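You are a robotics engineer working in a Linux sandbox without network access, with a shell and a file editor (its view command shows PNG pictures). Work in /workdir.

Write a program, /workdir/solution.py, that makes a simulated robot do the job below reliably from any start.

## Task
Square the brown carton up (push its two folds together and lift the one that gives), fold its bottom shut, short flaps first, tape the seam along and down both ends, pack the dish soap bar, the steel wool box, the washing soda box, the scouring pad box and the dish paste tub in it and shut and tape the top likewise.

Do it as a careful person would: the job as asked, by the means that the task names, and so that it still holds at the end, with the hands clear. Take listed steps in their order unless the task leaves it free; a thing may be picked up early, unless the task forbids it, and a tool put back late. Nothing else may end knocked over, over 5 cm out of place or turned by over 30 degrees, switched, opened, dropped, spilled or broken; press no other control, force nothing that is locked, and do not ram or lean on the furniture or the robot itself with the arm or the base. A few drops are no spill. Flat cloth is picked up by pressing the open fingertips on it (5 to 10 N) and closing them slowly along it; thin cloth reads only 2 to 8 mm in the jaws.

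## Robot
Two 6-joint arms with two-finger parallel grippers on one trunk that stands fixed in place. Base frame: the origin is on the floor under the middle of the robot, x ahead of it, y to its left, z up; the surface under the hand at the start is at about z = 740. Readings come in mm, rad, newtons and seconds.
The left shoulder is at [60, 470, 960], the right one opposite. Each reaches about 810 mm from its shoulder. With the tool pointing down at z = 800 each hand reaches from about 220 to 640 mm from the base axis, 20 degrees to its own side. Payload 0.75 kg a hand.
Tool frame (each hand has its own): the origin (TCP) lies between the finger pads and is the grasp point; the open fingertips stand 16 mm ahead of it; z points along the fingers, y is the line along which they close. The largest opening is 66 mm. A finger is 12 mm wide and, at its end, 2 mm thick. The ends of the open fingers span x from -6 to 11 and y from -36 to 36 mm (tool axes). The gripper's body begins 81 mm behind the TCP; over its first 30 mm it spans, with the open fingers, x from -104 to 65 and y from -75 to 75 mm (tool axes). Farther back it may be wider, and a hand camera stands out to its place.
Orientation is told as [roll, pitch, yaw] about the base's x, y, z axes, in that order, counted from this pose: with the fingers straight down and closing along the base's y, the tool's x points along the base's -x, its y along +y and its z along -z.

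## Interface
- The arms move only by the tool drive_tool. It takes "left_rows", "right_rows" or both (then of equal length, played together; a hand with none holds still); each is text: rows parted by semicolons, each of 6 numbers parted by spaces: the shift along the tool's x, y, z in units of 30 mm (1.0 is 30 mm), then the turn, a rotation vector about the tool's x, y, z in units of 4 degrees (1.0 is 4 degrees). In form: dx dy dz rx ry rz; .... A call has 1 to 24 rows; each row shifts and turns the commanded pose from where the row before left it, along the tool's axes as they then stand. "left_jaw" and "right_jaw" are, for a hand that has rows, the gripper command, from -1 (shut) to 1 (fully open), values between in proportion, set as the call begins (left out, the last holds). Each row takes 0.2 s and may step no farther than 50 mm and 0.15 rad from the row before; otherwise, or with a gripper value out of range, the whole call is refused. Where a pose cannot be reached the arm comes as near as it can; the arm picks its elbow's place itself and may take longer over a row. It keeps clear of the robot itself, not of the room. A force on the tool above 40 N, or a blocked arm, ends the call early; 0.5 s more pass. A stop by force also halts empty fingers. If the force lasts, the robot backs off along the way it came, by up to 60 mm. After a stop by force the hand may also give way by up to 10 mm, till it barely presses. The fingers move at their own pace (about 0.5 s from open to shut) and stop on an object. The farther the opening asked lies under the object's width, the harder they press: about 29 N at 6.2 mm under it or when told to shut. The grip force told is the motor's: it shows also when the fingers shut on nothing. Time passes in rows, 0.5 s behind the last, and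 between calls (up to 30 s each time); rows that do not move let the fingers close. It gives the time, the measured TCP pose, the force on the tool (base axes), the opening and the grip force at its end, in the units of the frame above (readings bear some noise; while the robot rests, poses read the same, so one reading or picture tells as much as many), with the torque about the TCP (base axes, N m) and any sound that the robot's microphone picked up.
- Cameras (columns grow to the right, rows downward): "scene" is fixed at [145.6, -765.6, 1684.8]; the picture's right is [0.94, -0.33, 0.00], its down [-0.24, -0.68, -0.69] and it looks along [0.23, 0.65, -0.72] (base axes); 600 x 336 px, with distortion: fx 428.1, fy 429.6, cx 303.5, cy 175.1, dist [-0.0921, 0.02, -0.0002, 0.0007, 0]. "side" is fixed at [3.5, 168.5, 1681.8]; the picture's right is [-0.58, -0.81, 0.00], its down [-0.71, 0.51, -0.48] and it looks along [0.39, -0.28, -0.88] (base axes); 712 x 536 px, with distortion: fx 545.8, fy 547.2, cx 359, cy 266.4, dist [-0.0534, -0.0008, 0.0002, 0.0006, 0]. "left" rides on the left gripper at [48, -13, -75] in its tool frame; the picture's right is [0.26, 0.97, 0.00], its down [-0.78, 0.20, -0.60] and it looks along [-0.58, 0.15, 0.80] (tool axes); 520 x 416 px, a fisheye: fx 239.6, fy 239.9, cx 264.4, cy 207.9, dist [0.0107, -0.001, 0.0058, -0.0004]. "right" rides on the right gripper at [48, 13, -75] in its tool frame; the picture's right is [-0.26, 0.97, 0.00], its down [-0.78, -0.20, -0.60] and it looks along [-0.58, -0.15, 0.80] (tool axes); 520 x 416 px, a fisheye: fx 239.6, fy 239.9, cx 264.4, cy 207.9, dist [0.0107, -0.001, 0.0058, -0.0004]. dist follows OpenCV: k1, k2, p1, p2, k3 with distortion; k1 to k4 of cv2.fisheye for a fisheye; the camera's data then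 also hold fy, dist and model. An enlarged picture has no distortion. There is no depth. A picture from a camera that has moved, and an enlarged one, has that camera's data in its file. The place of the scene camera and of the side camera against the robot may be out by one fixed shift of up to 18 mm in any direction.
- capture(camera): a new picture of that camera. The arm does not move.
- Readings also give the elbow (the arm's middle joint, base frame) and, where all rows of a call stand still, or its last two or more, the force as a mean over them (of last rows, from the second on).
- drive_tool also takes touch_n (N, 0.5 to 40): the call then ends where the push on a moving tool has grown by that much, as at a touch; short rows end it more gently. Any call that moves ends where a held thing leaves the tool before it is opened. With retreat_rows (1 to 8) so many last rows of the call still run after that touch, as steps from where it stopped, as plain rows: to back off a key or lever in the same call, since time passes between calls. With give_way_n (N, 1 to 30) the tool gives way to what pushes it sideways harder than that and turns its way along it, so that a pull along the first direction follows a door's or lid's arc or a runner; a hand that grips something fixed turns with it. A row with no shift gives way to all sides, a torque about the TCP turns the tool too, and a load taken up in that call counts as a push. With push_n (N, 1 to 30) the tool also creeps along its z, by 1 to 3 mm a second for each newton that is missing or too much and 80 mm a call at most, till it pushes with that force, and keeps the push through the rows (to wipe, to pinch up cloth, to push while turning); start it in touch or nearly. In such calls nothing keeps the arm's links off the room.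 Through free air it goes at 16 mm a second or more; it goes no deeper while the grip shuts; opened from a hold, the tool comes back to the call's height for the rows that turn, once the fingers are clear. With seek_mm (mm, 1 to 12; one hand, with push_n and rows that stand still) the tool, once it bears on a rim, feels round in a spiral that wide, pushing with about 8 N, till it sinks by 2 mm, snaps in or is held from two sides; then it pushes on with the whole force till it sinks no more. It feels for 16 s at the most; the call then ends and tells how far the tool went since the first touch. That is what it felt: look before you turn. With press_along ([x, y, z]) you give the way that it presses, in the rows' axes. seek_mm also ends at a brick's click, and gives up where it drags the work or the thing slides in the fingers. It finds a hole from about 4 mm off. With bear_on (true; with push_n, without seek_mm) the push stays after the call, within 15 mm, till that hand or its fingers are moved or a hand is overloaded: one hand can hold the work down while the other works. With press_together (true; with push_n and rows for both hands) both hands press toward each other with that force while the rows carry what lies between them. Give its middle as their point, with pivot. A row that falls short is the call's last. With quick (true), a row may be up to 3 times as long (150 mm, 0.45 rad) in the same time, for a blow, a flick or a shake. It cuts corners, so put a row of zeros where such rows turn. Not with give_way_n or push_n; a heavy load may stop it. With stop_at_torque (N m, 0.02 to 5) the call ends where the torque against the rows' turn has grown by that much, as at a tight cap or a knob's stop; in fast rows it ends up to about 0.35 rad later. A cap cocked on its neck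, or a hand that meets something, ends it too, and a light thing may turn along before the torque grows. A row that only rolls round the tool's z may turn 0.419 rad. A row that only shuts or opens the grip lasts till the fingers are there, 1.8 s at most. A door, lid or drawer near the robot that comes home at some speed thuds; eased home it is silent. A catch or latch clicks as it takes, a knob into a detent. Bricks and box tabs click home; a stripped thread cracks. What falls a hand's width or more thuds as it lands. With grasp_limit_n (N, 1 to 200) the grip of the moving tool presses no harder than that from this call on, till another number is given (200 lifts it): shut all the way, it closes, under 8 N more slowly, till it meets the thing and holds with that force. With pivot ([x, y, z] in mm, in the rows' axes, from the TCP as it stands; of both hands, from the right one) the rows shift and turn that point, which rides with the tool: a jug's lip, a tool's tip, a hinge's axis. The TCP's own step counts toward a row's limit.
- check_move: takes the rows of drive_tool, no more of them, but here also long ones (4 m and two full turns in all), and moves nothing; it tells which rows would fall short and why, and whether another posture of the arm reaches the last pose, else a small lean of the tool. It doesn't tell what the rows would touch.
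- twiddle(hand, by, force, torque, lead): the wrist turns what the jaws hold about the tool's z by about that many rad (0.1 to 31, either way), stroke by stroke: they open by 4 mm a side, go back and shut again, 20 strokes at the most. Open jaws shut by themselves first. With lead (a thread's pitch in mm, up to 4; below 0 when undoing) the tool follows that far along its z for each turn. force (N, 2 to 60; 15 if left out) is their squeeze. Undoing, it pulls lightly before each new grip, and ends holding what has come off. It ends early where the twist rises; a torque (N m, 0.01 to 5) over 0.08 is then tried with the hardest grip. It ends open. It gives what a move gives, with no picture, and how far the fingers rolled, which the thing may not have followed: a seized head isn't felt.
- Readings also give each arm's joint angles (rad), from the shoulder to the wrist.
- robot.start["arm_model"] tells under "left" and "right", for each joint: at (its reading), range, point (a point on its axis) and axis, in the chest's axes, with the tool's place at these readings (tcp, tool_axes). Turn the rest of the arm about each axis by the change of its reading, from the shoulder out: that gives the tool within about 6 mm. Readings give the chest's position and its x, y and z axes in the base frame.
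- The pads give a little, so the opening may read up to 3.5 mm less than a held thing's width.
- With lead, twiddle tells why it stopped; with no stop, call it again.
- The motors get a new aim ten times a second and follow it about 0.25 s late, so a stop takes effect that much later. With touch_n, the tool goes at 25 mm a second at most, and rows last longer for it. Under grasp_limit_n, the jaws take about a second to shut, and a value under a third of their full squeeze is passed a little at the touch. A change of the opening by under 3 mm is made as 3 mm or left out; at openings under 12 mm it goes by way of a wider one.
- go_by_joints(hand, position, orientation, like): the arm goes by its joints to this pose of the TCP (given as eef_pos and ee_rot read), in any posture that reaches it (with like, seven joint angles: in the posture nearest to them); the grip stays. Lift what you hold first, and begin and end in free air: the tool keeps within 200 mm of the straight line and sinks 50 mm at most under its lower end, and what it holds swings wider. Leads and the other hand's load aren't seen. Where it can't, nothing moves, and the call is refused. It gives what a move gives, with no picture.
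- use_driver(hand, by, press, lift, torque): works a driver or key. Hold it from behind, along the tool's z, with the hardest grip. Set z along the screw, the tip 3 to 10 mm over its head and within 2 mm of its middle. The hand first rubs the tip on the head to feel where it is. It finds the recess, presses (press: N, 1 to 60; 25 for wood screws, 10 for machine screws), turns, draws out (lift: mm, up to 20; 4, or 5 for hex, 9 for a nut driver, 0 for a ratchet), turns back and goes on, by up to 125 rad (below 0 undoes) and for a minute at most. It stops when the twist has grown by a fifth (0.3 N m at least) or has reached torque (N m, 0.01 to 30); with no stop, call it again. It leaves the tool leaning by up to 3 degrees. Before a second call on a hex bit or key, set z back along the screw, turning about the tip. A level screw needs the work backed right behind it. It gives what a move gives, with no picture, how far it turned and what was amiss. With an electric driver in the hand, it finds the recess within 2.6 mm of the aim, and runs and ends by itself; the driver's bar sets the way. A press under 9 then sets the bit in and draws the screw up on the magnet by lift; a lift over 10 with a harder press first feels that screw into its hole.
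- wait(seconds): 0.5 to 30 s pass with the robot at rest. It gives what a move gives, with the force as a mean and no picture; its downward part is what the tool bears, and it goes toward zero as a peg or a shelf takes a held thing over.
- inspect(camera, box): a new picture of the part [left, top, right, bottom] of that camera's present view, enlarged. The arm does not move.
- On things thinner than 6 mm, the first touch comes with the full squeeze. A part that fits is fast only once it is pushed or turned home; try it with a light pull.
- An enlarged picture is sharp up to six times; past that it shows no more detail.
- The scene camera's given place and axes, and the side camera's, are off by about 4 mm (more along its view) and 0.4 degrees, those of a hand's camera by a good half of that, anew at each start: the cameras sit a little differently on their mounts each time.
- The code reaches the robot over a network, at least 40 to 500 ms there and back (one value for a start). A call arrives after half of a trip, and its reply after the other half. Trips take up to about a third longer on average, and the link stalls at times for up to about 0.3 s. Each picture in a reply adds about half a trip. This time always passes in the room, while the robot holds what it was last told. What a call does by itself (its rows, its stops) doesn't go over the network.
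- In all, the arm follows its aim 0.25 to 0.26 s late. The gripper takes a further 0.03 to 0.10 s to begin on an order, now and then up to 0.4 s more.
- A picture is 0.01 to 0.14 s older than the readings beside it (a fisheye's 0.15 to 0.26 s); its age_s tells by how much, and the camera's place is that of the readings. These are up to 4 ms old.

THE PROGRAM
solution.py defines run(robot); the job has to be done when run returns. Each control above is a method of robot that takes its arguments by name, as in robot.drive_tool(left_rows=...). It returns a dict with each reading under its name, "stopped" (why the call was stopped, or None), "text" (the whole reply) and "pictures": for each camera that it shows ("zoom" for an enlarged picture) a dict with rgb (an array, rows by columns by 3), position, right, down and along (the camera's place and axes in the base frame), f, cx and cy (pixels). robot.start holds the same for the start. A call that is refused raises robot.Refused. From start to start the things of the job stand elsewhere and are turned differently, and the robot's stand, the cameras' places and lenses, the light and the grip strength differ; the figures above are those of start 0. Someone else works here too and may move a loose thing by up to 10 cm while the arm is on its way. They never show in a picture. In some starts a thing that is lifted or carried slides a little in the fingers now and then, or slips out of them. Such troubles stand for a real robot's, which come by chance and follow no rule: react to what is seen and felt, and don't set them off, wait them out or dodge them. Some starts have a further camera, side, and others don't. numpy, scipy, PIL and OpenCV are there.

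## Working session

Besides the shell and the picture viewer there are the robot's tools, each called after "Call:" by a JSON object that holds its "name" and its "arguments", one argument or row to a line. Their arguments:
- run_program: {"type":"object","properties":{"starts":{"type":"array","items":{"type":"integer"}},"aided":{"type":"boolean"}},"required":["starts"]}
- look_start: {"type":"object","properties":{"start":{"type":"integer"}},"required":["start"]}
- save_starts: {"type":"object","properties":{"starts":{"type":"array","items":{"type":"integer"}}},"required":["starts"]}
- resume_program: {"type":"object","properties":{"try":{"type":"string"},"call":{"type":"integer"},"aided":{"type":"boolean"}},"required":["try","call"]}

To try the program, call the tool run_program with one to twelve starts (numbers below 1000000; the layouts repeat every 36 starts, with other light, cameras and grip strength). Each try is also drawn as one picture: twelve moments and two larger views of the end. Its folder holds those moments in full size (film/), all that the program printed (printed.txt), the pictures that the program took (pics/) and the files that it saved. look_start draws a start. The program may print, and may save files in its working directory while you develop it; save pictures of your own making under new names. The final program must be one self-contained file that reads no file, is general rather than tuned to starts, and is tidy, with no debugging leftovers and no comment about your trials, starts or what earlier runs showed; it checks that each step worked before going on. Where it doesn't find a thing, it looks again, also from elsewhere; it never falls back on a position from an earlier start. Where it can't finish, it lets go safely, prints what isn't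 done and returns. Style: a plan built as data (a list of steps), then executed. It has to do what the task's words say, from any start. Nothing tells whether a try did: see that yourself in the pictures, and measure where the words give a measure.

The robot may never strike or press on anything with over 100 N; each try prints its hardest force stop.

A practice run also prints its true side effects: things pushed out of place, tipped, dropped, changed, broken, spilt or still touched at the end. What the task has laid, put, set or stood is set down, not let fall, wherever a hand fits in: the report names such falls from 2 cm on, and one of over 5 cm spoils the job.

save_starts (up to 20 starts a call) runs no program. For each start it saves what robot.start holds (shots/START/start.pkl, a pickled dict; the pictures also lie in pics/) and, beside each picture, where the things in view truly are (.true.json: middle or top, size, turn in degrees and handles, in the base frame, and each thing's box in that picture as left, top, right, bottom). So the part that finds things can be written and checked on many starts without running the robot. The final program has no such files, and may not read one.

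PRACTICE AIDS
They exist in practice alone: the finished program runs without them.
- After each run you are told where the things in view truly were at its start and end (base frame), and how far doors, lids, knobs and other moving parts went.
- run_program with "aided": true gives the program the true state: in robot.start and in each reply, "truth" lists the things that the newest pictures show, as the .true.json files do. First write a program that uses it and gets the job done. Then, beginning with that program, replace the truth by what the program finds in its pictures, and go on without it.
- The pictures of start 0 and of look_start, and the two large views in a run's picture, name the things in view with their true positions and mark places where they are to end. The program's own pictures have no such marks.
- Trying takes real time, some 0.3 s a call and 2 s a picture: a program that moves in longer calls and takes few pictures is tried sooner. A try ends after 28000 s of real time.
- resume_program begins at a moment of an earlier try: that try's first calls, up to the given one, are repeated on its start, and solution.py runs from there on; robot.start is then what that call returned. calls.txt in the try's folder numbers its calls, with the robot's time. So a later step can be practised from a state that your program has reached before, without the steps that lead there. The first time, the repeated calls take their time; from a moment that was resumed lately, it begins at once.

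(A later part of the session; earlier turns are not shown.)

```bash
cd /workdir && wc -l src/*.py && cat src/a_geometry.py src/b_arms.py
```

```text
  125 src/a_geometry.py
   97 src/b_arms.py
  186 src/c_rig.py
  152 src/d_shapes.py
  164 src/e_views.py
   80 src/f_calibrate.py
  167 src/g_eyes.py
  380 src/m_job.py
  256 src/n_gun.py
   88 src/o_pack.py
   33 src/z_plan.py
 1728 total
"""Square up a flat carton, tape its bottom, pack five things in it and tape its top."""
from contextlib import suppress

import cv2
import numpy as np

# ---------------------------------------------------------------- geometry

X, Y, Z = np.eye(3)
TABLE = 740.0
HANDS = ("left", "right")
SIDES = {"left": 1, "right": -1}


class Trouble(Exception):
    """A step cannot go on."""


def require(condition, complaint):
    if not condition:
        raise Trouble(complaint)


def vec(*values):
    return np.array(values, float)


def unit(v):
    return np.asarray(v, float) / np.linalg.norm(v)


def capped(v, length):
    return v * min(1, length / (np.linalg.norm(v) + 1e-9))


def sin(degrees):
    return np.sin(np.radians(degrees))


def cos(degrees):
    return np.cos(np.radians(degrees))


def wrap(degrees, period=360):
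    return (degrees + period / 2) % period - period / 2


def heading(degrees):
    return vec(cos(degrees), sin(degrees), 0)


def bearing(v):
    return np.degrees(np.arctan2(v[1], v[0]))


def at_height(p, z):
    return vec(p[0], p[1], z)


def rot_exp(v):
    return cv2.Rodrigues(np.asarray(v, float))[0]


def rot_log(R):
    v = vec(R[2, 1] - R[1, 2], R[0, 2] - R[2, 0], R[1, 0] - R[0, 1]) / 2
    s, c = np.linalg.norm(v), (np.trace(R) - 1) / 2
    if s < 1e-6:
        return v if c > 0 else cv2.Rodrigues(R)[0].ravel()
    return v * np.arctan2(s, c) / s


def turn(axis, degrees):
    return rot_exp(unit(axis) * np.radians(degrees))


def about_y(a):
    c, s = np.cos(a), np.sin(a)
    return np.array([[c, 0, s], [0, 1, 0], [-s, 0, c]])


def about_z(a):
    c, s = np.cos(a), np.sin(a)
    return np.array([[c, -s, 0], [s, c, 0], [0, 0, 1]])


def tool_frame(fingers, closing):
    """The hand's axes, given the way its fingers point and the line along which they close."""
    z = unit(fingers)
    y = unit(closing - z * (closing @ z))
    return np.c_[np.cross(y, z), y, z]


def pointing(azimuth, dip):
    """An upright hand whose fingers point toward the azimuth, dipped below the level."""
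    return tool_frame(heading(azimuth) * cos(dip) - Z * sin(dip), heading(azimuth + 90))


def on_edge(azimuth, dip, side=1):
    """The same hand rolled a quarter turn, so that the flat of a fingertip is what touches."""
    return pointing(azimuth, dip) @ about_z(side * np.pi / 2)


class Spot:
    """A place on the table with a heading; s runs along the heading and t to its left."""

    def __init__(self, centre, yaw):
        self.centre, self.yaw = at_height(centre, 0), yaw
        self.along, self.across = heading(yaw), heading(yaw + 90)

    def at(self, s, t, z):
        return self.centre + s * self.along + t * self.across + z * Z

    def place(self, points):
        return self.centre + points @ np.array([self.along, self.across, Z])

    def local(self, point):
        return (point - self.centre) @ np.c_[self.along, self.across, Z]

    def toward(self, other, share):
        return Spot(self.centre + share * (other.centre - self.centre), self.yaw + share * wrap(other.yaw - self.yaw))

    def near(self, other, mm, degrees):
        return np.linalg.norm(self.centre - other.centre) < mm and abs(wrap(self.yaw - other.yaw)) < degrees


# ---------------------------------------------------------------- arms

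TIP = vec(3, 0, 16)                                    # fingertips in the tool frame
JOINT_STIFFNESS = vec(150, 200, 350, 55, 150, 20)      # N m / rad
JOINT_LAG = vec(2.5, 8, 7, 1, 4, 2) / 1000             # rad lost to friction
SHOULDER_LIFT = vec(0, 1, 0, 0, 0, 0)                  # the joint that carries the arm's weight
NO_PUSH = np.zeros(6)
HAND_DOWN = np.diag([-1.0, 1, -1])
WRIST_BENT = vec(0, 0, 0, 0, 1, 0)                     # picks the usual one of the two wrist postures


class Arm:
    """Kinematics of one arm, and what it was last told."""

    def __init__(self, name, start):
        model = start["arm_model"][name]
        used = [0, 1, 3, 4, 5, 6]
        points = np.array(model["point"])[used]
        self.name = name
        self.shoulder = points[1] + start["chest position"]
        self.limits = np.array(model["range"])[used]
        self.upper = np.linalg.norm(points[2] - points[1])
        self.fore = np.linalg.norm(points[4] - points[2])
        self.hand = np.linalg.norm(np.array(model["tcp"]) - points[4])
        self.crank = np.arcsin(59.6 / self.upper)      # the upper arm is cranked forward
        self.signs = vec(-1, 1, 1, -1, 1, -1) if name == "left" else np.ones(6)   # the left arm counts mirrored
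        self.set_errors(np.zeros(17))
        self.trim = np.zeros(6)
        self.way = np.zeros(6)                         # the way each joint last moved
        self.push = NO_PUSH
        self.told = self.aim_q = None

    def set_errors(self, errors):
        """How the real arm departs from its drawing: in its joints, at its base and in its camera's seat."""
        self.errors, self.offset, self.base_shift, self.seat_shift = errors, errors[:6], errors[8:11], errors[14:]
        self.base_tilt, self.seat_turn = rot_exp([*errors[6:8], 0]), rot_exp(errors[11:14])

    def true_pose(self, q):
        """Where the tool truly is at these motor angles."""
        p, R = self.forward(q + self.offset)
        return self.shoulder + self.base_shift + self.base_tilt @ (p - self.shoulder), self.base_tilt @ R

    def true_angles(self, p, R, near=WRIST_BENT):
        """The motor angles that truly bring the tool to the pose."""
        p = self.shoulder + (p - self.shoulder - self.base_shift) @ self.base_tilt
        return self.inverse(p, self.base_tilt.T @ R, near) - self.offset

    def chain(self, q):
        base = about_z(q[0])
        upper = base @ about_y(q[1] + self.crank)
        fore = base @ about_y(q[1] + q[2])
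        rolled = fore @ about_z(q[3])
        R = rolled @ about_y(q[4]) @ about_z(q[5])
        elbow = self.shoulder + self.upper * upper[:, 2]
        wrist = elbow + self.fore * fore[:, 2]
        points = [self.shoulder, self.shoulder, elbow, wrist, wrist, wrist]
        axes = [Z, base[:, 1], base[:, 1], fore[:, 2], rolled[:, 1], R[:, 2]]
        return wrist + self.hand * R[:, 2], R, np.array(points), np.array(axes)

    def forward(self, q):
        return self.chain(q)[:2]

    def stretch(self, p, R):
        return np.linalg.norm(p - self.hand * R[:, 2] - self.shoulder)

    def solutions(self, p, R):
        """Both wrist postures that give the pose, whether or not the joints allow them."""
        w = p - self.hand * R[:, 2] - self.shoulder
        span = min(np.linalg.norm(w), self.upper + self.fore - 1e-6)
        bend = np.arccos((span ** 2 - self.upper ** 2 - self.fore ** 2) / (2 * self.upper * self.fore))
        lead = np.arctan2(self.fore * np.sin(bend), self.upper + self.fore * np.cos(bend))
        q0 = np.arctan2(w[1], w[0])
        q1 = np.arctan2(np.hypot(w[0], w[1]), w[2]) - lead - self.crank
        q2 = bend + self.crank
        M = (about_z(q0) @ about_y(q1 + q2)).T @ R
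        pitch = np.arccos(np.clip(M[2, 2], -1, 1))
        return [vec(q0, q1, q2, np.arctan2(s * M[1, 2], s * M[0, 2]), s * pitch,
                    np.arctan2(s * M[2, 1], -s * M[2, 0])) for s in (1, -1)]

    def inverse(self, p, R, near):
        return min(self.solutions(p, R), key=lambda q: abs(q[3] - near[3]) + 3 * abs(q[4] - near[4]))

    def room(self, q):
        """How far (rad) the posture is from the nearest joint limit."""
        return min((q - self.limits[:, 0]).min(), (self.limits[:, 1] - q).min())

    def reaches(self, waypoint, stretch=572):
        p, R = waypoint[:2]
        return self.stretch(p, R) < stretch and self.room(self.true_angles(p, R)) > 0.015

    def command(self, q, way, push):
        """The pose to ask for so that the soft joints come to rest at q while the tool exerts push."""
        p, _, points, axes = self.chain(q)
        torque = np.cross(axes, p - points) @ push[:3] / 1000 + axes @ push[3:]
        load = SHOULDER_LIFT * 1.3e-3 * np.hypot(*(points[4] - self.shoulder)[:2]) / 62
        sag = 1.385 * load - SHOULDER_LIFT * 4.9e-3
        return self.forward(q + (JOINT_LAG + load) * way - sag + self.trim + torque / JOINT_STIFFNESS)
```

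```bash
cd /workdir && cat src/c_rig.py src/d_shapes.py
```

```text
def wrench(R, point, force):
    """Force and moment at the TCP when a point of the tool exerts the force."""
    return np.r_[force, np.cross(R @ point, force) / 1000]


def way(place, R, force=(0, 0, 0), point=TIP):
    """A waypoint that brings a point of the tool to the place, where it exerts the force."""
    return place - R @ point, R, wrench(R, point, force)


def shifted(waypoint, shift):
    return waypoint[0] + shift, waypoint[1], waypoint[2]


def looking(hand, target, azimuth, dip, distance, roll=0):
    """A waypoint at which the hand's camera sees the target past the open fingers."""
    toward = pointing(azimuth, dip)
    return way(target - distance * toward[:, 2], toward @ about_z(np.radians(roll)) @ about_y(np.radians(12)),
               point=vec(48, -13 * SIDES[hand], -75))


PARKED = {hand: looking(hand, vec(410, 30, 790), -70 * side, 46, 480) for hand, side in SIDES.items()}


class Rig:
    """Both arms, driven through waypoints in true coordinates."""

    def __init__(self, robot):
        self.robot, self.now = robot, robot.start
        self.arms = {hand: Arm(hand, robot.start) for hand in HANDS}
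        self.sounds = ""
        for hand in HANDS:
            self.take_over(hand)

    def call(self, name, **arguments):
        reply = getattr(self.robot, name)(**arguments)
        if "left_eef_pos" in reply:
            self.now = reply
        self.sounds += " ".join(line for line in reply["text"].split("\n") if "heard" in line)
        return reply

    def reading(self, hand):
        roll, pitch, yaw = self.now[hand + "_ee_rot"]
        R = about_z(yaw) @ about_y(pitch) @ rot_exp(X * roll) @ HAND_DOWN
        return vec(*self.now[hand + "_eef_pos"]), R

    def angles(self, hand):
        arm = self.arms[hand]
        return arm.inverse(*self.reading(hand), arm.signs * np.delete(self.now[hand + "_joint angles"], 2))

    def pose(self, hand):
        return self.arms[hand].true_pose(self.angles(hand))

    def tip(self, hand, point=TIP):
        p, R = self.pose(hand)
        return p + R @ point

    def force(self, hand):
        return vec(*self.now[hand + "_force"])

    def opening(self, hand):
        return self.now[hand + "_grip_width"]

    def aim(self, hand):
        arm = self.arms[hand]
        return (*arm.true_pose(arm.aim_q), arm.push)

    def lag(self, hand):
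        """How far the fingertips stand from where they were sent."""
        p, R, _ = self.aim(hand)
        return self.tip(hand) - p - R @ TIP

    def take_over(self, hand):
        """Go on from the measured pose, which is what the robot is holding."""
        arm = self.arms[hand]
        arm.told, arm.aim_q = self.reading(hand), self.angles(hand)
        arm.way, arm.push = np.zeros(6), NO_PUSH

    def leg(self, hand, start, q, goal):
        """The way between two waypoints, as a function of the share done: straight, or by the joints in a wide turn."""
        arm = self.arms[hand]
        spin = rot_log(start[1].T @ goal[1])
        change = arm.true_angles(*goal[:2]) - q

        def at(share):
            p, R = start[0] + (goal[0] - start[0]) * share, start[1] @ rot_exp(spin * share)
            if np.linalg.norm(spin) > 0.7 and 0 < share < 1:
                swung, R = arm.true_pose(q + change * share)
                p = at_height(swung, max(swung[2], p[2]))
            return p, R, start[2] + (goal[2] - start[2]) * share
        return at

    def move(self, left=(), right=(), step=30, spin=7, hold=0, jaws=None, **options):
        """Run the hands through their waypoints together. A stop on the way is a trouble."""
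        routes = {hand: route for hand, route in zip(HANDS, (left, right)) if len(route)}
        rows = {hand: [(self.aim(hand), self.arms[hand].aim_q, self.arms[hand].way)] for hand in routes}
        for index in range(max(map(len, routes.values()))):
            count, legs = 1, {}
            for hand, route in routes.items():
                goal, (start, q, _) = route[min(index, len(route) - 1)], rows[hand][-1]
                legs[hand] = self.leg(hand, start, q, goal)
                marks = [legs[hand](share) for share in np.linspace(0, 1, 7)]
                for a, b in zip(marks, marks[1:]):
                    needs = (np.linalg.norm(b[0] - a[0]) / step, np.degrees(np.linalg.norm(rot_log(a[1].T @ b[1]))) / spin,
                             np.linalg.norm(b[2][:3] - a[2][:3]) / 4)
                    count = max(count, int(np.ceil(6 * max(needs) - 1e-6)))
            for hand in routes:
                for k in range(1, count + 1):
                    waypoint, (_, before, trend) = legs[hand](k / count), rows[hand][-1]
                    q = self.arms[hand].true_angles(*waypoint[:2], before)
                    rows[hand].append((waypoint, q, np.clip(trend + (q - before) / 0.005, -1, 1)))
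        self.play({hand: found[1:] + found[-1:] * hold for hand, found in rows.items()}, jaws or {}, options)

    def play(self, rows, jaws, options):
        total = len(next(iter(rows.values())))
        for part in np.array_split(np.arange(total), -(-total // 24)):
            arguments = dict(options)
            for hand in rows:
                arm, words = self.arms[hand], []
                for index in part:
                    (_, _, arm.push), arm.aim_q, arm.way = rows[hand][index]
                    (p, R), (goal_p, goal_R) = arm.told, arm.command(arm.aim_q, arm.way, arm.push)
                    shift, spin = capped(R.T @ (goal_p - p), 49), capped(rot_log(R.T @ goal_R), 0.148)
                    words.append(" ".join(f"{x:.5f}" for x in np.r_[shift / 30, np.degrees(spin) / 4]))
                    arm.told = p + R @ shift, R @ rot_exp(spin)
                arguments[hand + "_rows"] = ";".join(words)
                if hand in jaws:
                    arguments[hand + "_jaw"] = float(np.clip(jaws[hand] / 33 - 1, -1, 1))
            reply = self.call("drive_tool", **arguments)
            if reply["stopped"] or "out of reach" in reply["text"]:
                self.regain(rows, reply)
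                return require(not reply["stopped"], f"a move was stopped: {reply['stopped']}")

    def regain(self, hands, reply):
        """After a call that ended early, make the robot hold a pose that is known."""
        if "now the measured one" in reply["text"]:
            holding = {hand: [self.aim(hand)] for hand in HANDS if hand not in hands and self.arms[hand].push.any()}
            for hand in HANDS:
                self.take_over(hand)
            if holding:
                self.move(**holding, step=10)
            return
        for hand in hands:
            self.take_over(hand)
            with suppress(self.robot.Refused):
                self.call("go_by_joints", hand=hand, position=list(self.now[hand + "_eef_pos"]),
                          orientation=list(self.now[hand + "_ee_rot"]), like=list(self.now[hand + "_joint angles"]))

    def go(self, hand, *route, jaw=None, **options):
        self.move(**{hand: route}, jaws=None if jaw is None else {hand: jaw}, **options)

    def park(self, *hands):
        """Open the hands and bring them to where they are out of the way and see the work."""
        away = [hand for hand in hands or HANDS if np.linalg.norm(self.aim(hand)[0] - PARKED[hand][0]) > 1]
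        if away:
            self.move(**{hand: [PARKED[hand]] for hand in away}, jaws=dict.fromkeys(away, 66), step=40, spin=8, hold=2)

    def both(self, *stages, **options):
        """Run both hands through stages, each a function from a hand's side (1 left, -1 right) to its waypoint."""
        self.move(**{hand: [stage(side) for stage in stages] for hand, side in SIDES.items()}, **options)

    def shift(self, hand, by, **options):
        self.go(hand, shifted(self.aim(hand), by), **options)

    def grip(self, hand, width, **options):
        self.go(hand, self.aim(hand), jaw=width, hold=2, **options)

    def settle(self, *hands, within=1.5):
        """Work off what friction and sag have left of the way, in free air."""
        for _ in range(3):
            rows = {}
            for hand in hands:
                arm = self.arms[hand]
                if np.linalg.norm(self.pose(hand)[0] - self.aim(hand)[0]) > within:
                    error = arm.aim_q - self.angles(hand)
                    large = abs(error) > 0.0015
                    arm.trim = np.clip(arm.trim + error * large * np.where(error * arm.way > 0, 1, 0.5), -0.04, 0.04)
                    rows[hand] = [(self.aim(hand), arm.aim_q, np.where(large, np.sign(error), arm.way))] * 2
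            if not rows:
                return
            self.play(rows, {}, {})

    def wait(self, seconds):
        self.call("wait", seconds=seconds)


# ---------------------------------------------------------------- shapes
# A shape is a list of convex prisms; a prism is an array of its two end rings of corners.

BOARD, FLAP = 3.5, 70
HINGE_HEIGHTS = (50.75, 47.25)                         # long and short flaps, from the carton's middle
UPRIGHT, SHUT = (0, 0, 0, 0), (90, 90, 90, 90)         # flap angles: far, left, near, right
ON_FLAPS, ON_BOTTOM = TABLE + 172, TABLE + 102.75      # height of the upper long hinges of the standing carton
HALF_LENGTH, HALF_WIDTH, HALF_HEIGHT = 103.5, 73.5, 120.5   # outside, with the flaps out


def slab(corner, a, b, c):
    ring = corner + np.array([0 * a, a, a + b, b])
    return np.array([ring, ring + c])


def block(middle, size):
    return slab(middle - size / 2, *np.diag(size))


def drum(foot, radius, height):
    ring = foot + 1.006 * radius * np.array([heading(angle) for angle in range(0, 360, 15)])
    return np.array([ring, ring + height * Z])


def carton(fold, upper, lower):
    """Walls and flaps about the carton's middle, its axis along z; fold is the angle between the walls."""
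    slant = 70 * heading(180 - fold)
    corners = [-100 * X - slant, 100 * X - slant, 100 * X + slant, -100 * X + slant]
    panels = []
    for k, (a, b) in enumerate(zip(corners, corners[1:] + corners[:1])):
        run, half = unit(b - a), HINGE_HEIGHTS[k % 2]
        out = vec(run[1], -run[0], 0)
        panels.append(slab(a - half * Z, b - a, 2 * half * Z, BOARD * out))
        for up, angle in ((Z, upper[k]), (-Z, lower[k])):
            face = out * cos(angle) + up * sin(angle)
            panels.append(slab(a + 3 * run + half * up + BOARD / 2 * (out - face), b - a - 6 * run,
                               FLAP * (up * cos(angle) - out * sin(angle)), BOARD * face))
    return panels


def lying_carton(fold):
    return [panel[..., [0, 2, 1]] + (TABLE + BOARD + 70 * sin(fold)) * Z for panel in carton(fold, UPRIGHT, UPRIGHT)]


def standing_carton(hinge, upper):
    """The carton with its upper long hinges at that height: on its open flaps, or on a closed end."""
    lower = UPRIGHT if hinge == ON_FLAPS else SHUT
    return [panel + (hinge - HINGE_HEIGHTS[0]) * Z for panel in carton(90, upper, lower)]


# The gun's own axes are those of a Spot at the middle of its roll, headed toward its roller, as it lies on its side.
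ROLLER, GUN_WEIGHT_AT = vec(107.6, -61, 769), vec(-17, -11, 769)
HANDLE_END, HANDLE_SIDE = -189, -25.5


def lying_gun():
    """The red parts of the tape gun."""
    return [drum(793.5 * Z, 37.3, 1), block(vec(-125, -26, 769), vec(127, 18.5, 35))]


def gun_bulk():
    """Roughly the room that the whole lying gun takes."""
    return [drum(TABLE * Z, 58, 58), block(vec(75, -30, 768), vec(100, 95, 56)), block(vec(-120, -26, 768), vec(146, 28, 48))]


class Good:
    """One of the things to pack: its size, and the colours of its label's ground and ink."""

    def __init__(self, name, size, ground, ink, is_round=False):
        self.name, self.size, self.is_round = name, vec(*size), is_round
        self.ground, self.ink = vec(*ground), vec(*ink)

    def shape(self, foot=TABLE):
        if self.is_round:
            return [drum(foot * Z, self.size[0] / 2, self.size[2])]
        return [block((foot + self.size[2] / 2) * Z, self.size)]

    def label(self, s, t):
        """How far these points of its top lie outside the rim, and their colour: a line of text and a band."""
        half = self.size / 2
        outside = np.hypot(s, t) - half[0] if self.is_round else np.maximum(abs(s) - half[0], abs(t) - half[1])
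        inked = np.where(t < -0.6 * half[1], 1, 0.65 * (abs(t / half[1] - 0.42) < 0.24) * (abs(s) < 0.86 * half[0]))
        return outside, self.ground + inked[..., None] * (self.ink - self.ground)


WHITE, GREEN, ORANGE = (220, 228, 226), (88, 155, 102), (228, 145, 60)
SOAP = Good("dish soap bar", (80, 50, 30), (225, 228, 105), GREEN)
WOOL = Good("steel wool box", (75, 50, 40), (90, 140, 215), WHITE)
SODA = Good("washing soda box", (70, 45, 36), (205, 85, 75), WHITE)
PADS = Good("scouring pad box", (80, 50, 38), WHITE, GREEN)
TUB = Good("dish paste tub", (57, 57, 38), ORANGE, ORANGE, is_round=True)
GOODS = (SODA, TUB, PADS, WOOL, SOAP)                  # the easiest to tell first


def solids(shape, spot):
    return [spot.place(prism) for prism in shape]


def placed(shape, pose):
    return solids(shape, Spot(pose[:2], pose[2]))


def edge_points(shape, spacing):
    """Points along all edges of a shape, as pairs of corner numbers and the share of the way between them."""
    pairs, first = [], 0
    for prism in shape:
        count = prism.shape[1]
        ring, following = first + np.arange(count), first + (np.arange(count) + 1) % count
        pairs += [np.c_[ring, following], np.c_[ring, following] + count, np.c_[ring, ring + count]]
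        first += 2 * count
    pairs, corners = np.concatenate(pairs), corners_of(shape)
    counts = np.round(np.linalg.norm(corners[pairs[:, 0]] - corners[pairs[:, 1]], axis=1) / spacing + 0.1).astype(int)
    return np.repeat(pairs, counts, axis=0), np.concatenate([(np.arange(n) + 0.5) / max(n, 1) for n in counts])[:, None]


def corners_of(shape):
    return np.concatenate([prism.reshape(-1, 3) for prism in shape])


def between(corners, pairs, shares):
    return corners[pairs[:, 0]] * (1 - shares) + corners[pairs[:, 1]] * shares


def struck(shape, eye, points, depth=np.inf):
    """Which of the rays from the eye through the points meet the shape, before that multiple of their length."""
    hit = np.zeros(len(points), bool)
    for ring, other in shape:
        cap = np.cross(ring[1] - ring[0], ring[2] - ring[1])
        normals = np.vstack([np.cross(np.roll(ring, -1, axis=0) - ring, other - ring), cap, cap])
        anchors = np.vstack([ring, ring[0], other[0]])
        normals *= np.sign(((anchors - (ring + other).mean(0) / 2) * normals).sum(1))[:, None]
        slopes = (points - eye) @ normals.T + 1e-9
        reach = ((anchors - eye) * normals).sum(1) / slopes
        enter = np.where(slopes < 0, reach, 0).max(1)
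        hit |= enter < np.minimum(np.where(slopes > 0, reach, np.inf).min(1), depth)
    return hit


def outline(shape, eye, spacing, hidden_by=()):
    """The edge points of a shape that stand against the background, and the way out from each."""
    pairs, shares = edge_points(shape, spacing)
    corners = corners_of(shape)
    out = np.cross(corners[pairs[:, 1]] - corners[pairs[:, 0]], between(corners, pairs, shares) - eye)
    out /= np.linalg.norm(out, axis=1)[:, None]
    pairs, shares, out = np.r_[pairs, pairs], np.r_[shares, shares], np.r_[out, -out]
    for margin in (0.3, 3.5):
        free = ~struck(shape, eye, between(corners, pairs, shares) + margin * out)
        pairs, shares, out = pairs[free], shares[free], out[free]
    free = ~struck(hidden_by, eye, between(corners, pairs, shares), 1)
    return pairs[free], shares[free], out[free]
```

```bash
cd /workdir && cat src/e_views.py src/f_calibrate.py src/g_eyes.py
```

```text
# ---------------------------------------------------------------- pictures

ARM_ERRORS = np.r_[[0.04] * 6, [0.008] * 2, [3.0] * 3, [0.005] * 3, [2.5] * 3]   # their usual sizes
TABLE_TINT = vec(-0.17, -0.12)                         # log(R/G) and log(B/G) of the table top under white light
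TABLE_COLOUR = vec(150, 180, 160)
COLOURS = {                                            # hue and its spread (degrees), least and most saturation
    "table": (215, 42, 0.10, 0.42), "card": (297, 36, 0.20, 0.95), "tape": (297, 25, 0.55, 9), "red": (353, 24, 0.42, 9),
}


def shades(rgb):
    """Colours as two tints and a brightness, on a scale of logarithms."""
    logs = np.log(rgb + 8)
    return np.stack([logs[..., 0] - logs[..., 1], logs[..., 2] - logs[..., 1], 1.2 * logs[..., 1]], -1)


def ramp(value, width):
    return np.clip(0.5 + value / width, 0, 1)


class View:
    """A picture from a hand's camera, and the joint readings that it was taken at."""

    def __init__(self, arm, angles, picture):
        self.arm, self.angles, self.lens = arm, angles, picture
        p, R = arm.forward(angles)
        self.seat = R.T @ (picture["position"] - p)
        self.facing = R.T @ np.c_[picture["right"], picture["down"], picture["along"]]
        self.locate()
        self.rgb = cv2.GaussianBlur(picture["rgb"].astype(np.float32), (0, 0), 0.7)
        self.shades = shades(self.rgb)

    def locate(self):
        p, R = self.arm.true_pose(self.angles)
        self.eye, self.axes = p + R @ (self.seat + self.arm.seat_shift), R @ self.arm.seat_turn @ self.facing

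    def table_colour(self):
        """Tint and brightness of the bare table in this picture, if enough of it shows."""
        grid = np.stack(np.meshgrid(np.arange(280, 740, 8), np.arange(-400, 240, 8), TABLE), -1).reshape(-1, 3)
        pixels = self.project(grid)
        tint, rgb = self.sample(self.shades, pixels)[:, :2], self.sample(self.rgb, pixels)
        bare = (tint[:, 0] < -0.05) & (tint[:, 0] > -0.4) & (tint[:, 1] < 0) & (tint[:, 1] > -0.35) & (rgb[:, 1] > 55)
        unclipped = bare & (rgb[:, 1] < 245)
        if bare.sum() > 100:
            return np.median(tint[unclipped if unclipped.sum() > 40 else bare], axis=0), np.median(rgb[bare, 1])

    def balance(self, table_tint, brightness):
        self.table = vec(*table_tint, 1.2 * np.log(brightness + 8))
        tint = self.shades[..., :2] - table_tint + TABLE_TINT
        self.hue = np.degrees(np.arctan2(tint[..., 1], tint[..., 0])).astype(np.float32)
        self.saturation = np.linalg.norm(tint, axis=2).astype(np.float32)
        dark = ((self.rgb.max(2) < 0.45 * brightness) & (self.saturation < 0.25)).astype(np.uint8)
        robot = cv2.morphologyEx(cv2.morphologyEx(dark, cv2.MORPH_OPEN, np.ones((5, 5))), cv2.MORPH_CLOSE, np.ones((9, 9)))
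        self.blocked = cv2.dilate(robot, np.ones((5, 5))) > 0
        self.maps = {}

    def coloured(self, colours):
        """How surely each pixel has one of the colours; not a number where the robot is in the way."""
        if colours == "not table":
            return 1 - self.coloured("table")
        if colours not in self.maps:
            names = colours.split()
            shares = [ramp(spread - abs(wrap(self.hue - hue)), 14) * ramp(self.saturation - least, 0.1)
                      * ramp(most - self.saturation, 0.1) for hue, spread, least, most in map(COLOURS.get, names)]
            self.maps[colours] = np.where(self.blocked, np.nan, np.max(shares, axis=0)).astype(np.float32)
        return self.maps[colours]

    def project(self, points):
        ray, lens = (points - self.eye) @ self.axes, self.lens
        radius = np.hypot(ray[..., 0], ray[..., 1]) + 1e-9
        angle = np.minimum(np.arctan2(radius, ray[..., 2]), 1.6)
        scale = angle * np.polyval([*lens["dist"][::-1], 1], angle ** 2) / radius
        return ray[..., :2] * scale[..., None] * [lens["f"], lens["fy"]] + [lens["cx"], lens["cy"]]

    @staticmethod
    def sample(image, pixels):
        grid = pixels.reshape(len(pixels), -1, 2).astype(np.float32)
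        values = cv2.remap(image, grid, None, cv2.INTER_LINEAR, borderValue=(np.nan,) * 3)
        return values.reshape(pixels.shape[:-1] + image.shape[2:])

    def share(self, colours, points):
        return self.sample(self.coloured(colours), self.project(points))

    def shades_at(self, points):
        """How the colours at the points differ from the table's."""
        return self.sample(self.shades, self.project(points)) - self.table + 0 * self.share("table", points)[..., None]

    def edges(self, colours, points, out, reach):
        """Look along the way out from each point for the place where the colour ends."""
        pixels = self.project(points)
        tangent = self.project(points + np.cross(out, points - self.eye) / 300) - pixels
        normals = tangent[:, ::-1] * [1, -1] / np.linalg.norm(tangent, axis=1)[:, None]
        normals *= np.sign(((self.project(points + out) - pixels) * normals).sum(1))[:, None]
        steps = np.arange(-reach - 4, reach + 5)
        profile = self.sample(self.coloured(colours), pixels[:, None] + steps[:, None] * normals[:, None])
        means = (profile[:, :-2] + profile[:, 1:-1] + profile[:, 2:]) / 3
        drop = means[:, :-4] - means[:, 4:]
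        best = np.nan_to_num(drop * (1 - 0.3 * (steps[3:-3] / (reach + 1)) ** 2)).argmax(1)
        pixels = pixels + steps[3:-3][best, None] * normals
        fine = np.arange(-3, 3.1, 0.5)
        change = np.linalg.norm(np.diff(self.sample(self.rgb, pixels[:, None] + fine[:, None] * normals[:, None]), axis=1), axis=2)
        weights = np.nan_to_num(change) ** 3 + 1e-6
        pixels += (weights @ (fine[1:] - 0.25) / weights.sum(1))[:, None] * normals
        return pixels, normals, drop[np.arange(len(best)), best] > 0.45, np.isfinite(drop[:, reach + 1])


def search(views, shape, colours, guess, span, turns, step):
    """The pose near the guess at which the shape's outline best parts the colour from the rest."""
    ticks = np.arange(-span, span + 1, step)
    shifts = np.stack(np.meshgrid(ticks, ticks, 0), -1).reshape(-1, 1, 3)
    found = []
    for yaw in guess[2] + np.array(turns):
        bodies, score, total = placed(shape, [*guess[:2], yaw]), 0, 1
        for view in views:
            pairs, shares, out = outline(bodies, view.eye, min(2.5 * step, 25))
            points = between(corners_of(bodies), pairs, shares) + shifts
            contrast = view.share(colours, points - step * out) - view.share(colours, points + step * out)
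            score, total = score + np.nansum(contrast, axis=1), total + len(out)
        found.append((score.max() / total, *(guess[:2] + shifts[score.argmax(), 0, :2]), yaw))
    return vec(*max(found)[1:]), max(found)[0]


def match(view, bodies, colours, reach, hidden_by=()):
    """Edge points of the bodies, where the picture shows them, and how many of them were in plain view."""
    pairs, shares, out = outline(bodies, view.eye, 6, hidden_by)
    if not len(out):
        return (pairs, shares, np.zeros((0, 2)), np.zeros((0, 2))), 0
    pixels, normals, found, in_view = view.edges(colours, between(corners_of(bodies), pairs, shares), out, reach)
    return (pairs[found], shares[found], pixels[found], normals[found]), in_view.sum()


def misses(view, corners, matches):
    pairs, shares, pixels, normals = matches
    return ((view.project(between(corners, pairs, shares)) - pixels) * normals).sum(1)


def adjust(errors, values, scales, tolerance, prior):
    """Least squares that shrugs off outliers and stays within about the scales of the prior."""
    for _ in range(2):
        error = errors(values)
        slopes = np.array([errors(values + nudge) - error for nudge in np.diag(scales / 1000)]).T * 1000
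        change = np.zeros(len(values))
        for _ in range(8):
            weighted = slopes.T / (tolerance ** 2 + (error + slopes @ change) ** 2) / 8
            change = -np.linalg.solve(weighted @ slopes + np.eye(len(values)), weighted @ error + (values - prior) / scales)
        values = values + change * scales
    return values


def refine(views, model, colours, values, scales, hidden_by=()):
    """Fit the model's values to the edges in the views. Gives them, and the share and count of edge points that agree."""
    prior = values
    for reach in (9, 5, 3):
        matched = [match(view, model(values), colours, reach, hidden_by) for view in views]

        def errors(trial):
            corners = corners_of(model(trial))
            return np.concatenate([misses(view, corners, matches) for view, (matches, _) in zip(views, matched)])

        values = adjust(errors, values, scales, reach / 3, prior)
    agreeing = (abs(errors(values)) < 2.5).sum()
    return values, agreeing / (1 + sum(count for _, count in matched)), agreeing


def calibrate(views, arms, things, rough):
    """Find the errors of the arms that make all views agree on the things, each (shape, colours, pose).

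    Gives their poses, and the least share of a thing's edge points that agree.
    """
    def unpack(values):
        for hand, errors in zip(HANDS, values[:34].reshape(2, 17)):
            arms[hand].set_errors(errors)
        for view in views:
            view.locate()
        return [placed(shape, pose) for (shape, _, _), pose in zip(things, values[34:].reshape(-1, 3))]

    def errors(values):
        corners = [corners_of(bodies) for bodies in unpack(values)]
        return np.concatenate([misses(view, corners[k], matches) for view, k, matches, _ in matched])

    def roughly(view, shape, colours, pose):
        pose, score = search([view], shape, colours, pose, 63, (-8, -4, 0, 4, 8), 7)
        return [part[:999 * (score > 0.2)] for part in match(view, placed(shape, pose), colours, 10)[0]]

    poses = np.concatenate([pose for _, _, pose in things])
    values, prior = np.r_[arms["left"].errors, arms["right"].errors, poses], np.r_[np.zeros(34), poses]
    scales = np.r_[np.tile(ARM_ERRORS, 2), np.tile([50, 50, 10], len(things))]
    if rough:
        matched = [(view, k, roughly(view, *thing), 0) for view in views for k, thing in enumerate(things)]
        values = adjust(errors, values, scales, 5, prior)
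    for reach in (10, 5) if rough else (10, 5, 3):
        matched = [(view, k, *match(view, bodies, things[k][1], reach)) for k, bodies in enumerate(unpack(values)) for view in views]
        values = adjust(errors, values, scales, reach / 3, prior)
    tally = np.zeros((len(things), 2))
    corners = [corners_of(bodies) for bodies in unpack(values)]
    for view, k, matches, count in matched:
        tally[k] += (abs(misses(view, corners[k], matches)) < 2.5).sum(), count + 1
    return values[34:].reshape(-1, 3), (tally[:, 0] / tally[:, 1]).min()


def table_edge(views, out, distances, along):
    """How far in the direction out the table reaches, looked for at these distances and over that stretch."""
    grid = distances[:, None, None] * out + along[:, None] * np.cross(out, Z) + TABLE * Z
    drop = sum(np.nansum(view.share("table", grid - 5 * out) - view.share("table", grid + 5 * out), axis=1)
               - np.nansum(view.share("card", grid + 5 * out), axis=1) for view in views)
    return distances[drop.argmax()]


def label_match(image, good, yaw):
    """How well the good's label, turned so, matches at each place of a top view with pixels of 3 mm."""
    x, y = np.meshgrid(np.arange(-51, 52, 3.0), np.arange(-51, 52, 3.0))
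    outside, colour = good.label(x * cos(yaw) + y * sin(yaw), y * cos(yaw) - x * sin(yaw))
    window = (outside < 4 * good.is_round).astype(np.float32)
    pattern = (shades(colour) - shades(TABLE_COLOUR)) * (outside < 0)[..., None]
    pattern = ((pattern - pattern[window > 0].mean(0) / 2) * window[..., None]).astype(np.float32)
    sums = cv2.filter2D(image, -1, window)[17:-17, 17:-17]
    level = sums / window.sum() / 2
    power = cv2.matchTemplate((image ** 2).sum(2), window, cv2.TM_CCORR) - 1.5 * (level * sums).sum(2)
    product = cv2.matchTemplate(image, pattern, cv2.TM_CCORR) - level @ pattern.sum((0, 1))
    return product / np.sqrt((abs(power) + 0.5) * (pattern ** 2).sum())


def spot_good(views, good, middle, span, others, foot=TABLE):
    """The pose within the span of the middle at which the good's label and outline fit best, and how well (0 to 1)."""
    xs, ys = (np.arange(m - span - 51, m + span + 52, 3.0) for m in middle[:2])
    grid = np.stack(np.meshgrid(xs, ys, foot + good.size[2]), -1)[:, :, 0]
    layers = np.array([view.shades_at(grid) for view in views])
    for view, layer in zip(views, layers):
        layer[struck(others, view.eye, grid.reshape(-1, 3), 1).reshape(grid.shape[:2])] = np.nan
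    image = np.ma.median(np.ma.masked_invalid(layers), axis=0).filled(0).astype(np.float32)
    scores = np.array([label_match(image, good, yaw) for yaw in range(0, 10 if good.is_round else 360, 10)])
    fits, grid = [], grid[17:-17, 17:-17]
    scores[:, struck(others, at_height(middle, 9999), grid.reshape(-1, 3)).reshape(grid.shape[:2])] = -1
    for _ in range(2 + span // 35):
        turned, row, column = np.unravel_index(scores.argmax(), scores.shape)
        place = grid[row, column]
        nearest = sorted(views, key=lambda view: np.linalg.norm(view.eye - place))[:4]
        pose, share, count = refine(nearest, lambda values: placed(good.shape(foot), values), "not table",
                                    vec(*place[:2], 10 * turned), vec(4, 4, 6), others)
        fits.append((0.6 * scores.max() + 0.4 * share * min(1, count / 40), *pose))
        scores[:, np.linalg.norm(grid - place, axis=2) < 35] = -1
    return vec(*max(fits)[1:]), max(fits)[0]


# ---------------------------------------------------------------- eyes
# A stance is where a camera looks from: azimuth off the arm's own line, dip, distance and roll.

ALL_ROUND = ((-38, 58, 360), (-10, 62, 340, 75), (0, 68, 380), (38, 58, 360), (0, 62, 340, -75), (0, 55, 240))
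WORK_AREA, GUN_AREA, GOODS_AREA = vec(420, 40, 745), vec(660, 40, 770), vec(500, -200, 760)


class Eyes:
    """Finds things with the cameras on the hands."""

    def __init__(self, rig):
        self.rig = rig
        self.tints = {hand: [] for hand in HANDS}
        self.table_near = self.table_left = None

    def picture(self, hand):
        view = View(self.rig.arms[hand], self.rig.angles(hand), self.rig.call("capture", camera=hand)["pictures"][hand])
        tint, brightness = view.table_colour() or (None, 180)
        if tint is not None:
            self.tints[hand].append(tint)
        view.balance(np.median(self.tints[hand] or [TABLE_TINT], axis=0), brightness)
        return view

    def look(self, hand, target, stances, above=860):
        """Pictures of the target from as near the stances as the arm allows, the fingers above that height."""
        arm, views = self.rig.arms[hand], []
        for azimuth, dip, distance, *roll in stances:
            for dipped in sorted(range(30, 80, 3), key=lambda other: abs(other - dip)):
                waypoint = looking(hand, target, bearing(target - arm.shoulder) + SIDES[hand] * azimuth, dipped,
                                   max(distance, (above + 100 - target[2]) / sin(dipped)), *roll)
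                if arm.reaches(waypoint, 560):
                    self.rig.go(hand, waypoint, jaw=66, step=40, spin=8, hold=2)
                    views.append(self.picture(hand))
                    break
        return views

    def from_aside(self, hands):
        self.rig.park(*hands)
        return [self.picture(hand) for hand in hands]

    def survey(self):
        """Look at the flat carton and the gun from many sides, to learn how the arms truly stand. Gives both."""
        arms = self.rig.arms
        for target in (WORK_AREA, WORK_AREA + 40 * X, WORK_AREA + 50 * Y):
            views = self.from_aside(HANDS)
            for hand in HANDS:
                views += self.look(hand, target, ALL_ROUND) + self.look(hand, GUN_AREA, ((25, 45, 250), (0, 50, 330)))
                self.rig.park(hand)
            flat = search(views[2:6:2], lying_carton(2), "card", vec(*target[:2], 90), 180, range(-45, 46, 9), 20)[0]
            (flat,), _ = calibrate(views, arms, [(lying_carton(2), "card", flat)], rough=True)
            gun = search(views, lying_gun(), "red", vec(*GUN_AREA[:2], 90), 220, (-20, -10, 0, 10, 20), 10)[0]
            poses, agreeing = calibrate(views, arms, [(lying_carton(2), "card", flat), (lying_gun(), "red", gun)], rough=False)
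            self.table_left = table_edge(views, Y, np.arange(100, 480, 2.0), np.arange(290, 620, 10))
            self.table_near = -table_edge(views, -X, np.arange(-340, -180, 2.0), np.arange(-450, 150, 10))
            self.note("survey", views, flat, gun, poses, agreeing, self.table_near, self.table_left)
            if agreeing > 0.65:
                return [Spot(pose[:2], pose[2]) for pose in poses]
        raise Trouble("the flat carton and the tape gun were not found")

    def fit(self, name, views, model, colours, guess, spreads, span, turns):
        """Fit a model, whose first three values are its pose, to the views. Gives how well it fits (0 to 1), and the values."""
        pose, step = guess[:3], max(7, span / 7)
        for reach, angles in ((span, turns), (1.5 * step, turns / 3)):
            pose = search(views, model(*guess[3:]), colours, pose, reach, np.linspace(-angles, angles, 7), step)[0]
            step = 5
        values, share, count = refine(views, lambda values: placed(model(*values[3:]), values[:3]), colours,
                                      np.r_[pose, guess[3:]], np.r_[20, 20, 10, spreads])
        self.note(name, views, values, share, count)
        return share * (count > 40), values

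    def find(self, name, views, hands, above, model, colours, guess, variants=((),), spreads=()):
        """Find a thing near the guess in the views; failing that farther off, and then from elsewhere."""
        for stances in ((), ((20, 55, 330), (-25, 62, 340))):
            for hand in hands if stances else ():
                views = views[:len(views) * (hand != hands[0])] + self.look(hand, guess.at(0, 0, 790), stances, above)
                self.rig.park(hand)
            for span, turns in ((35, 9), (130, 30)):
                best = 0, None
                for variant in variants:
                    if best[0] < 0.85:
                        fit = self.fit(name, views, model, colours, vec(*guess.centre[:2], guess.yaw, *variant), spreads, span, turns)
                        best = max(best, fit, key=lambda pair: pair[0])
                if best[0] > 0.7:
                    return Spot(best[1][:2], best[1][2]), best[1][3:]
        raise Trouble(f"the {name} was not found")

    def flat_carton(self, guess):
        return self.find("flat carton", self.from_aside(HANDS), HANDS, 860, lambda: lying_carton(2), "card", guess)[0]

    def tube(self, guess, folds):
        """The lying carton, and the angle between its walls, which is expected near one of the folds."""
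        spot, (fold,) = self.find("lying carton", self.from_aside(HANDS), HANDS, 950, lying_carton, "card", guess,
                                  [[fold] for fold in folds], [15])
        return spot, fold

    def standing(self, guess, hinge, variants, hands):
        """The standing carton, and the angles of its upper flaps, which are expected near one of the variants."""
        return self.find("standing carton", self.from_aside(hands), hands, hinge + 115,
                         lambda *angles: standing_carton(hinge, angles), "card", guess, variants, [10] * 4)

    def tape_on(self, views, box, hinge):
        """The shares of the left end, the seam and the right end that show tape, which is more orange than the card beside it."""
        faces = [(side * box.along, [box.at(side * HALF_LENGTH, 0, hinge - down) for down in (12, 28, 44)]) for side in (1, -1)]
        faces.insert(1, (Z, [box.at(s, 0, hinge + BOARD) for s in range(-90, 91, 20)]))
        shares = []
        for normal, points in faces:
            rows = np.array(points)[:, None] + np.outer([0, -45, 45], box.across)
            tints = [view.shades_at(rows) @ vec(1, -1, 0) for view in views if unit(view.eye - points[1]) @ normal > 0.3]
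            contrast = np.ma.masked_invalid([tint[:, 0] - np.fmin(tint[:, 1], tint[:, 2]) for tint in tints] + [np.nan * rows[:, 0, 0]])
            shares.append(np.mean(contrast.max(0).filled(0) > 0.15))
            self.note("tape", views, contrast.filled(-9))
        return shares

    def gun(self, guess, hand, above):
        views = self.look(hand, guess.at(-50, 0, 775), ((-10, 55, 300),), above)
        return self.find("tape gun", views, [hand], above, lying_gun, "red", guess)[0]

    def held_gun(self, origin, axes):
        """How the gun sits in the right hand, from a guess: a point of the gun is at origin + axes @ point."""
        views = [self.picture(hand) for hand in HANDS]
        p, R = self.rig.pose("right")

        def seated(values):
            spin = rot_exp(values[:3])
            return TIP + spin @ (origin - TIP) + values[3:], spin @ axes

        def model(values):
            at, turned = seated(values)
            return [p + (at + prism @ turned.T) @ R.T for prism in lying_gun()]

        fits = [refine(views, model, "red", vec(0, swing, 0, 0, 0, 0), vec(0.03, 0.15, 0.03, 8, 2, 8))
                for swing in (0, -0.08, 0.08, -0.2, 0.2)]
        values, share, count = max(fits, key=lambda fit: fit[2])
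        self.note("held gun", views, values, share, count, p + R @ (seated(values)[0] + seated(values)[1] @ ROLLER))
        return seated(values)

    def goods(self, wanted, others, above=860):
        """Where the wanted goods lie, among the other solids."""
        found = {}
        for stances in (((0, 70, 300), (-40, 55, 280)), ((30, 60, 280), (-15, 50, 250))):
            views = sum((self.look("right", GOODS_AREA + x * X, stances, above) for x in (-130, 120)), [])
            for good in wanted:
                if good not in found:
                    known = [solid for other, pose in found.items() for solid in placed(other.shape(), pose)]
                    pose, score = spot_good(views, good, GOODS_AREA, 280, others + known)
                    self.note(good.name, views, pose, score)
                    if score > 0.58:
                        found[good] = pose
            if len(found) == len(wanted):
                break
        return {good: Spot(pose[:2], pose[2]) for good, pose in found.items()}

    def good(self, good, guess, others):
        """Look closely at one of the goods; gives nothing if it is not near the guess."""
        views = []
        for stance in ((-25, 58, 220), (-50, 50, 260), (10, 60, 260)):
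            views += self.look("right", guess.at(0, 0, 770), [stance], 880)
            for span in (30, 120) if views else ():
                pose, score = spot_good(views, good, guess.centre, span, others)
                self.note(good.name, views, pose, score)
                if score > 0.58:
                    return Spot(pose[:2], pose[2])

    def note(self, tag, views, *facts):
        pass
```

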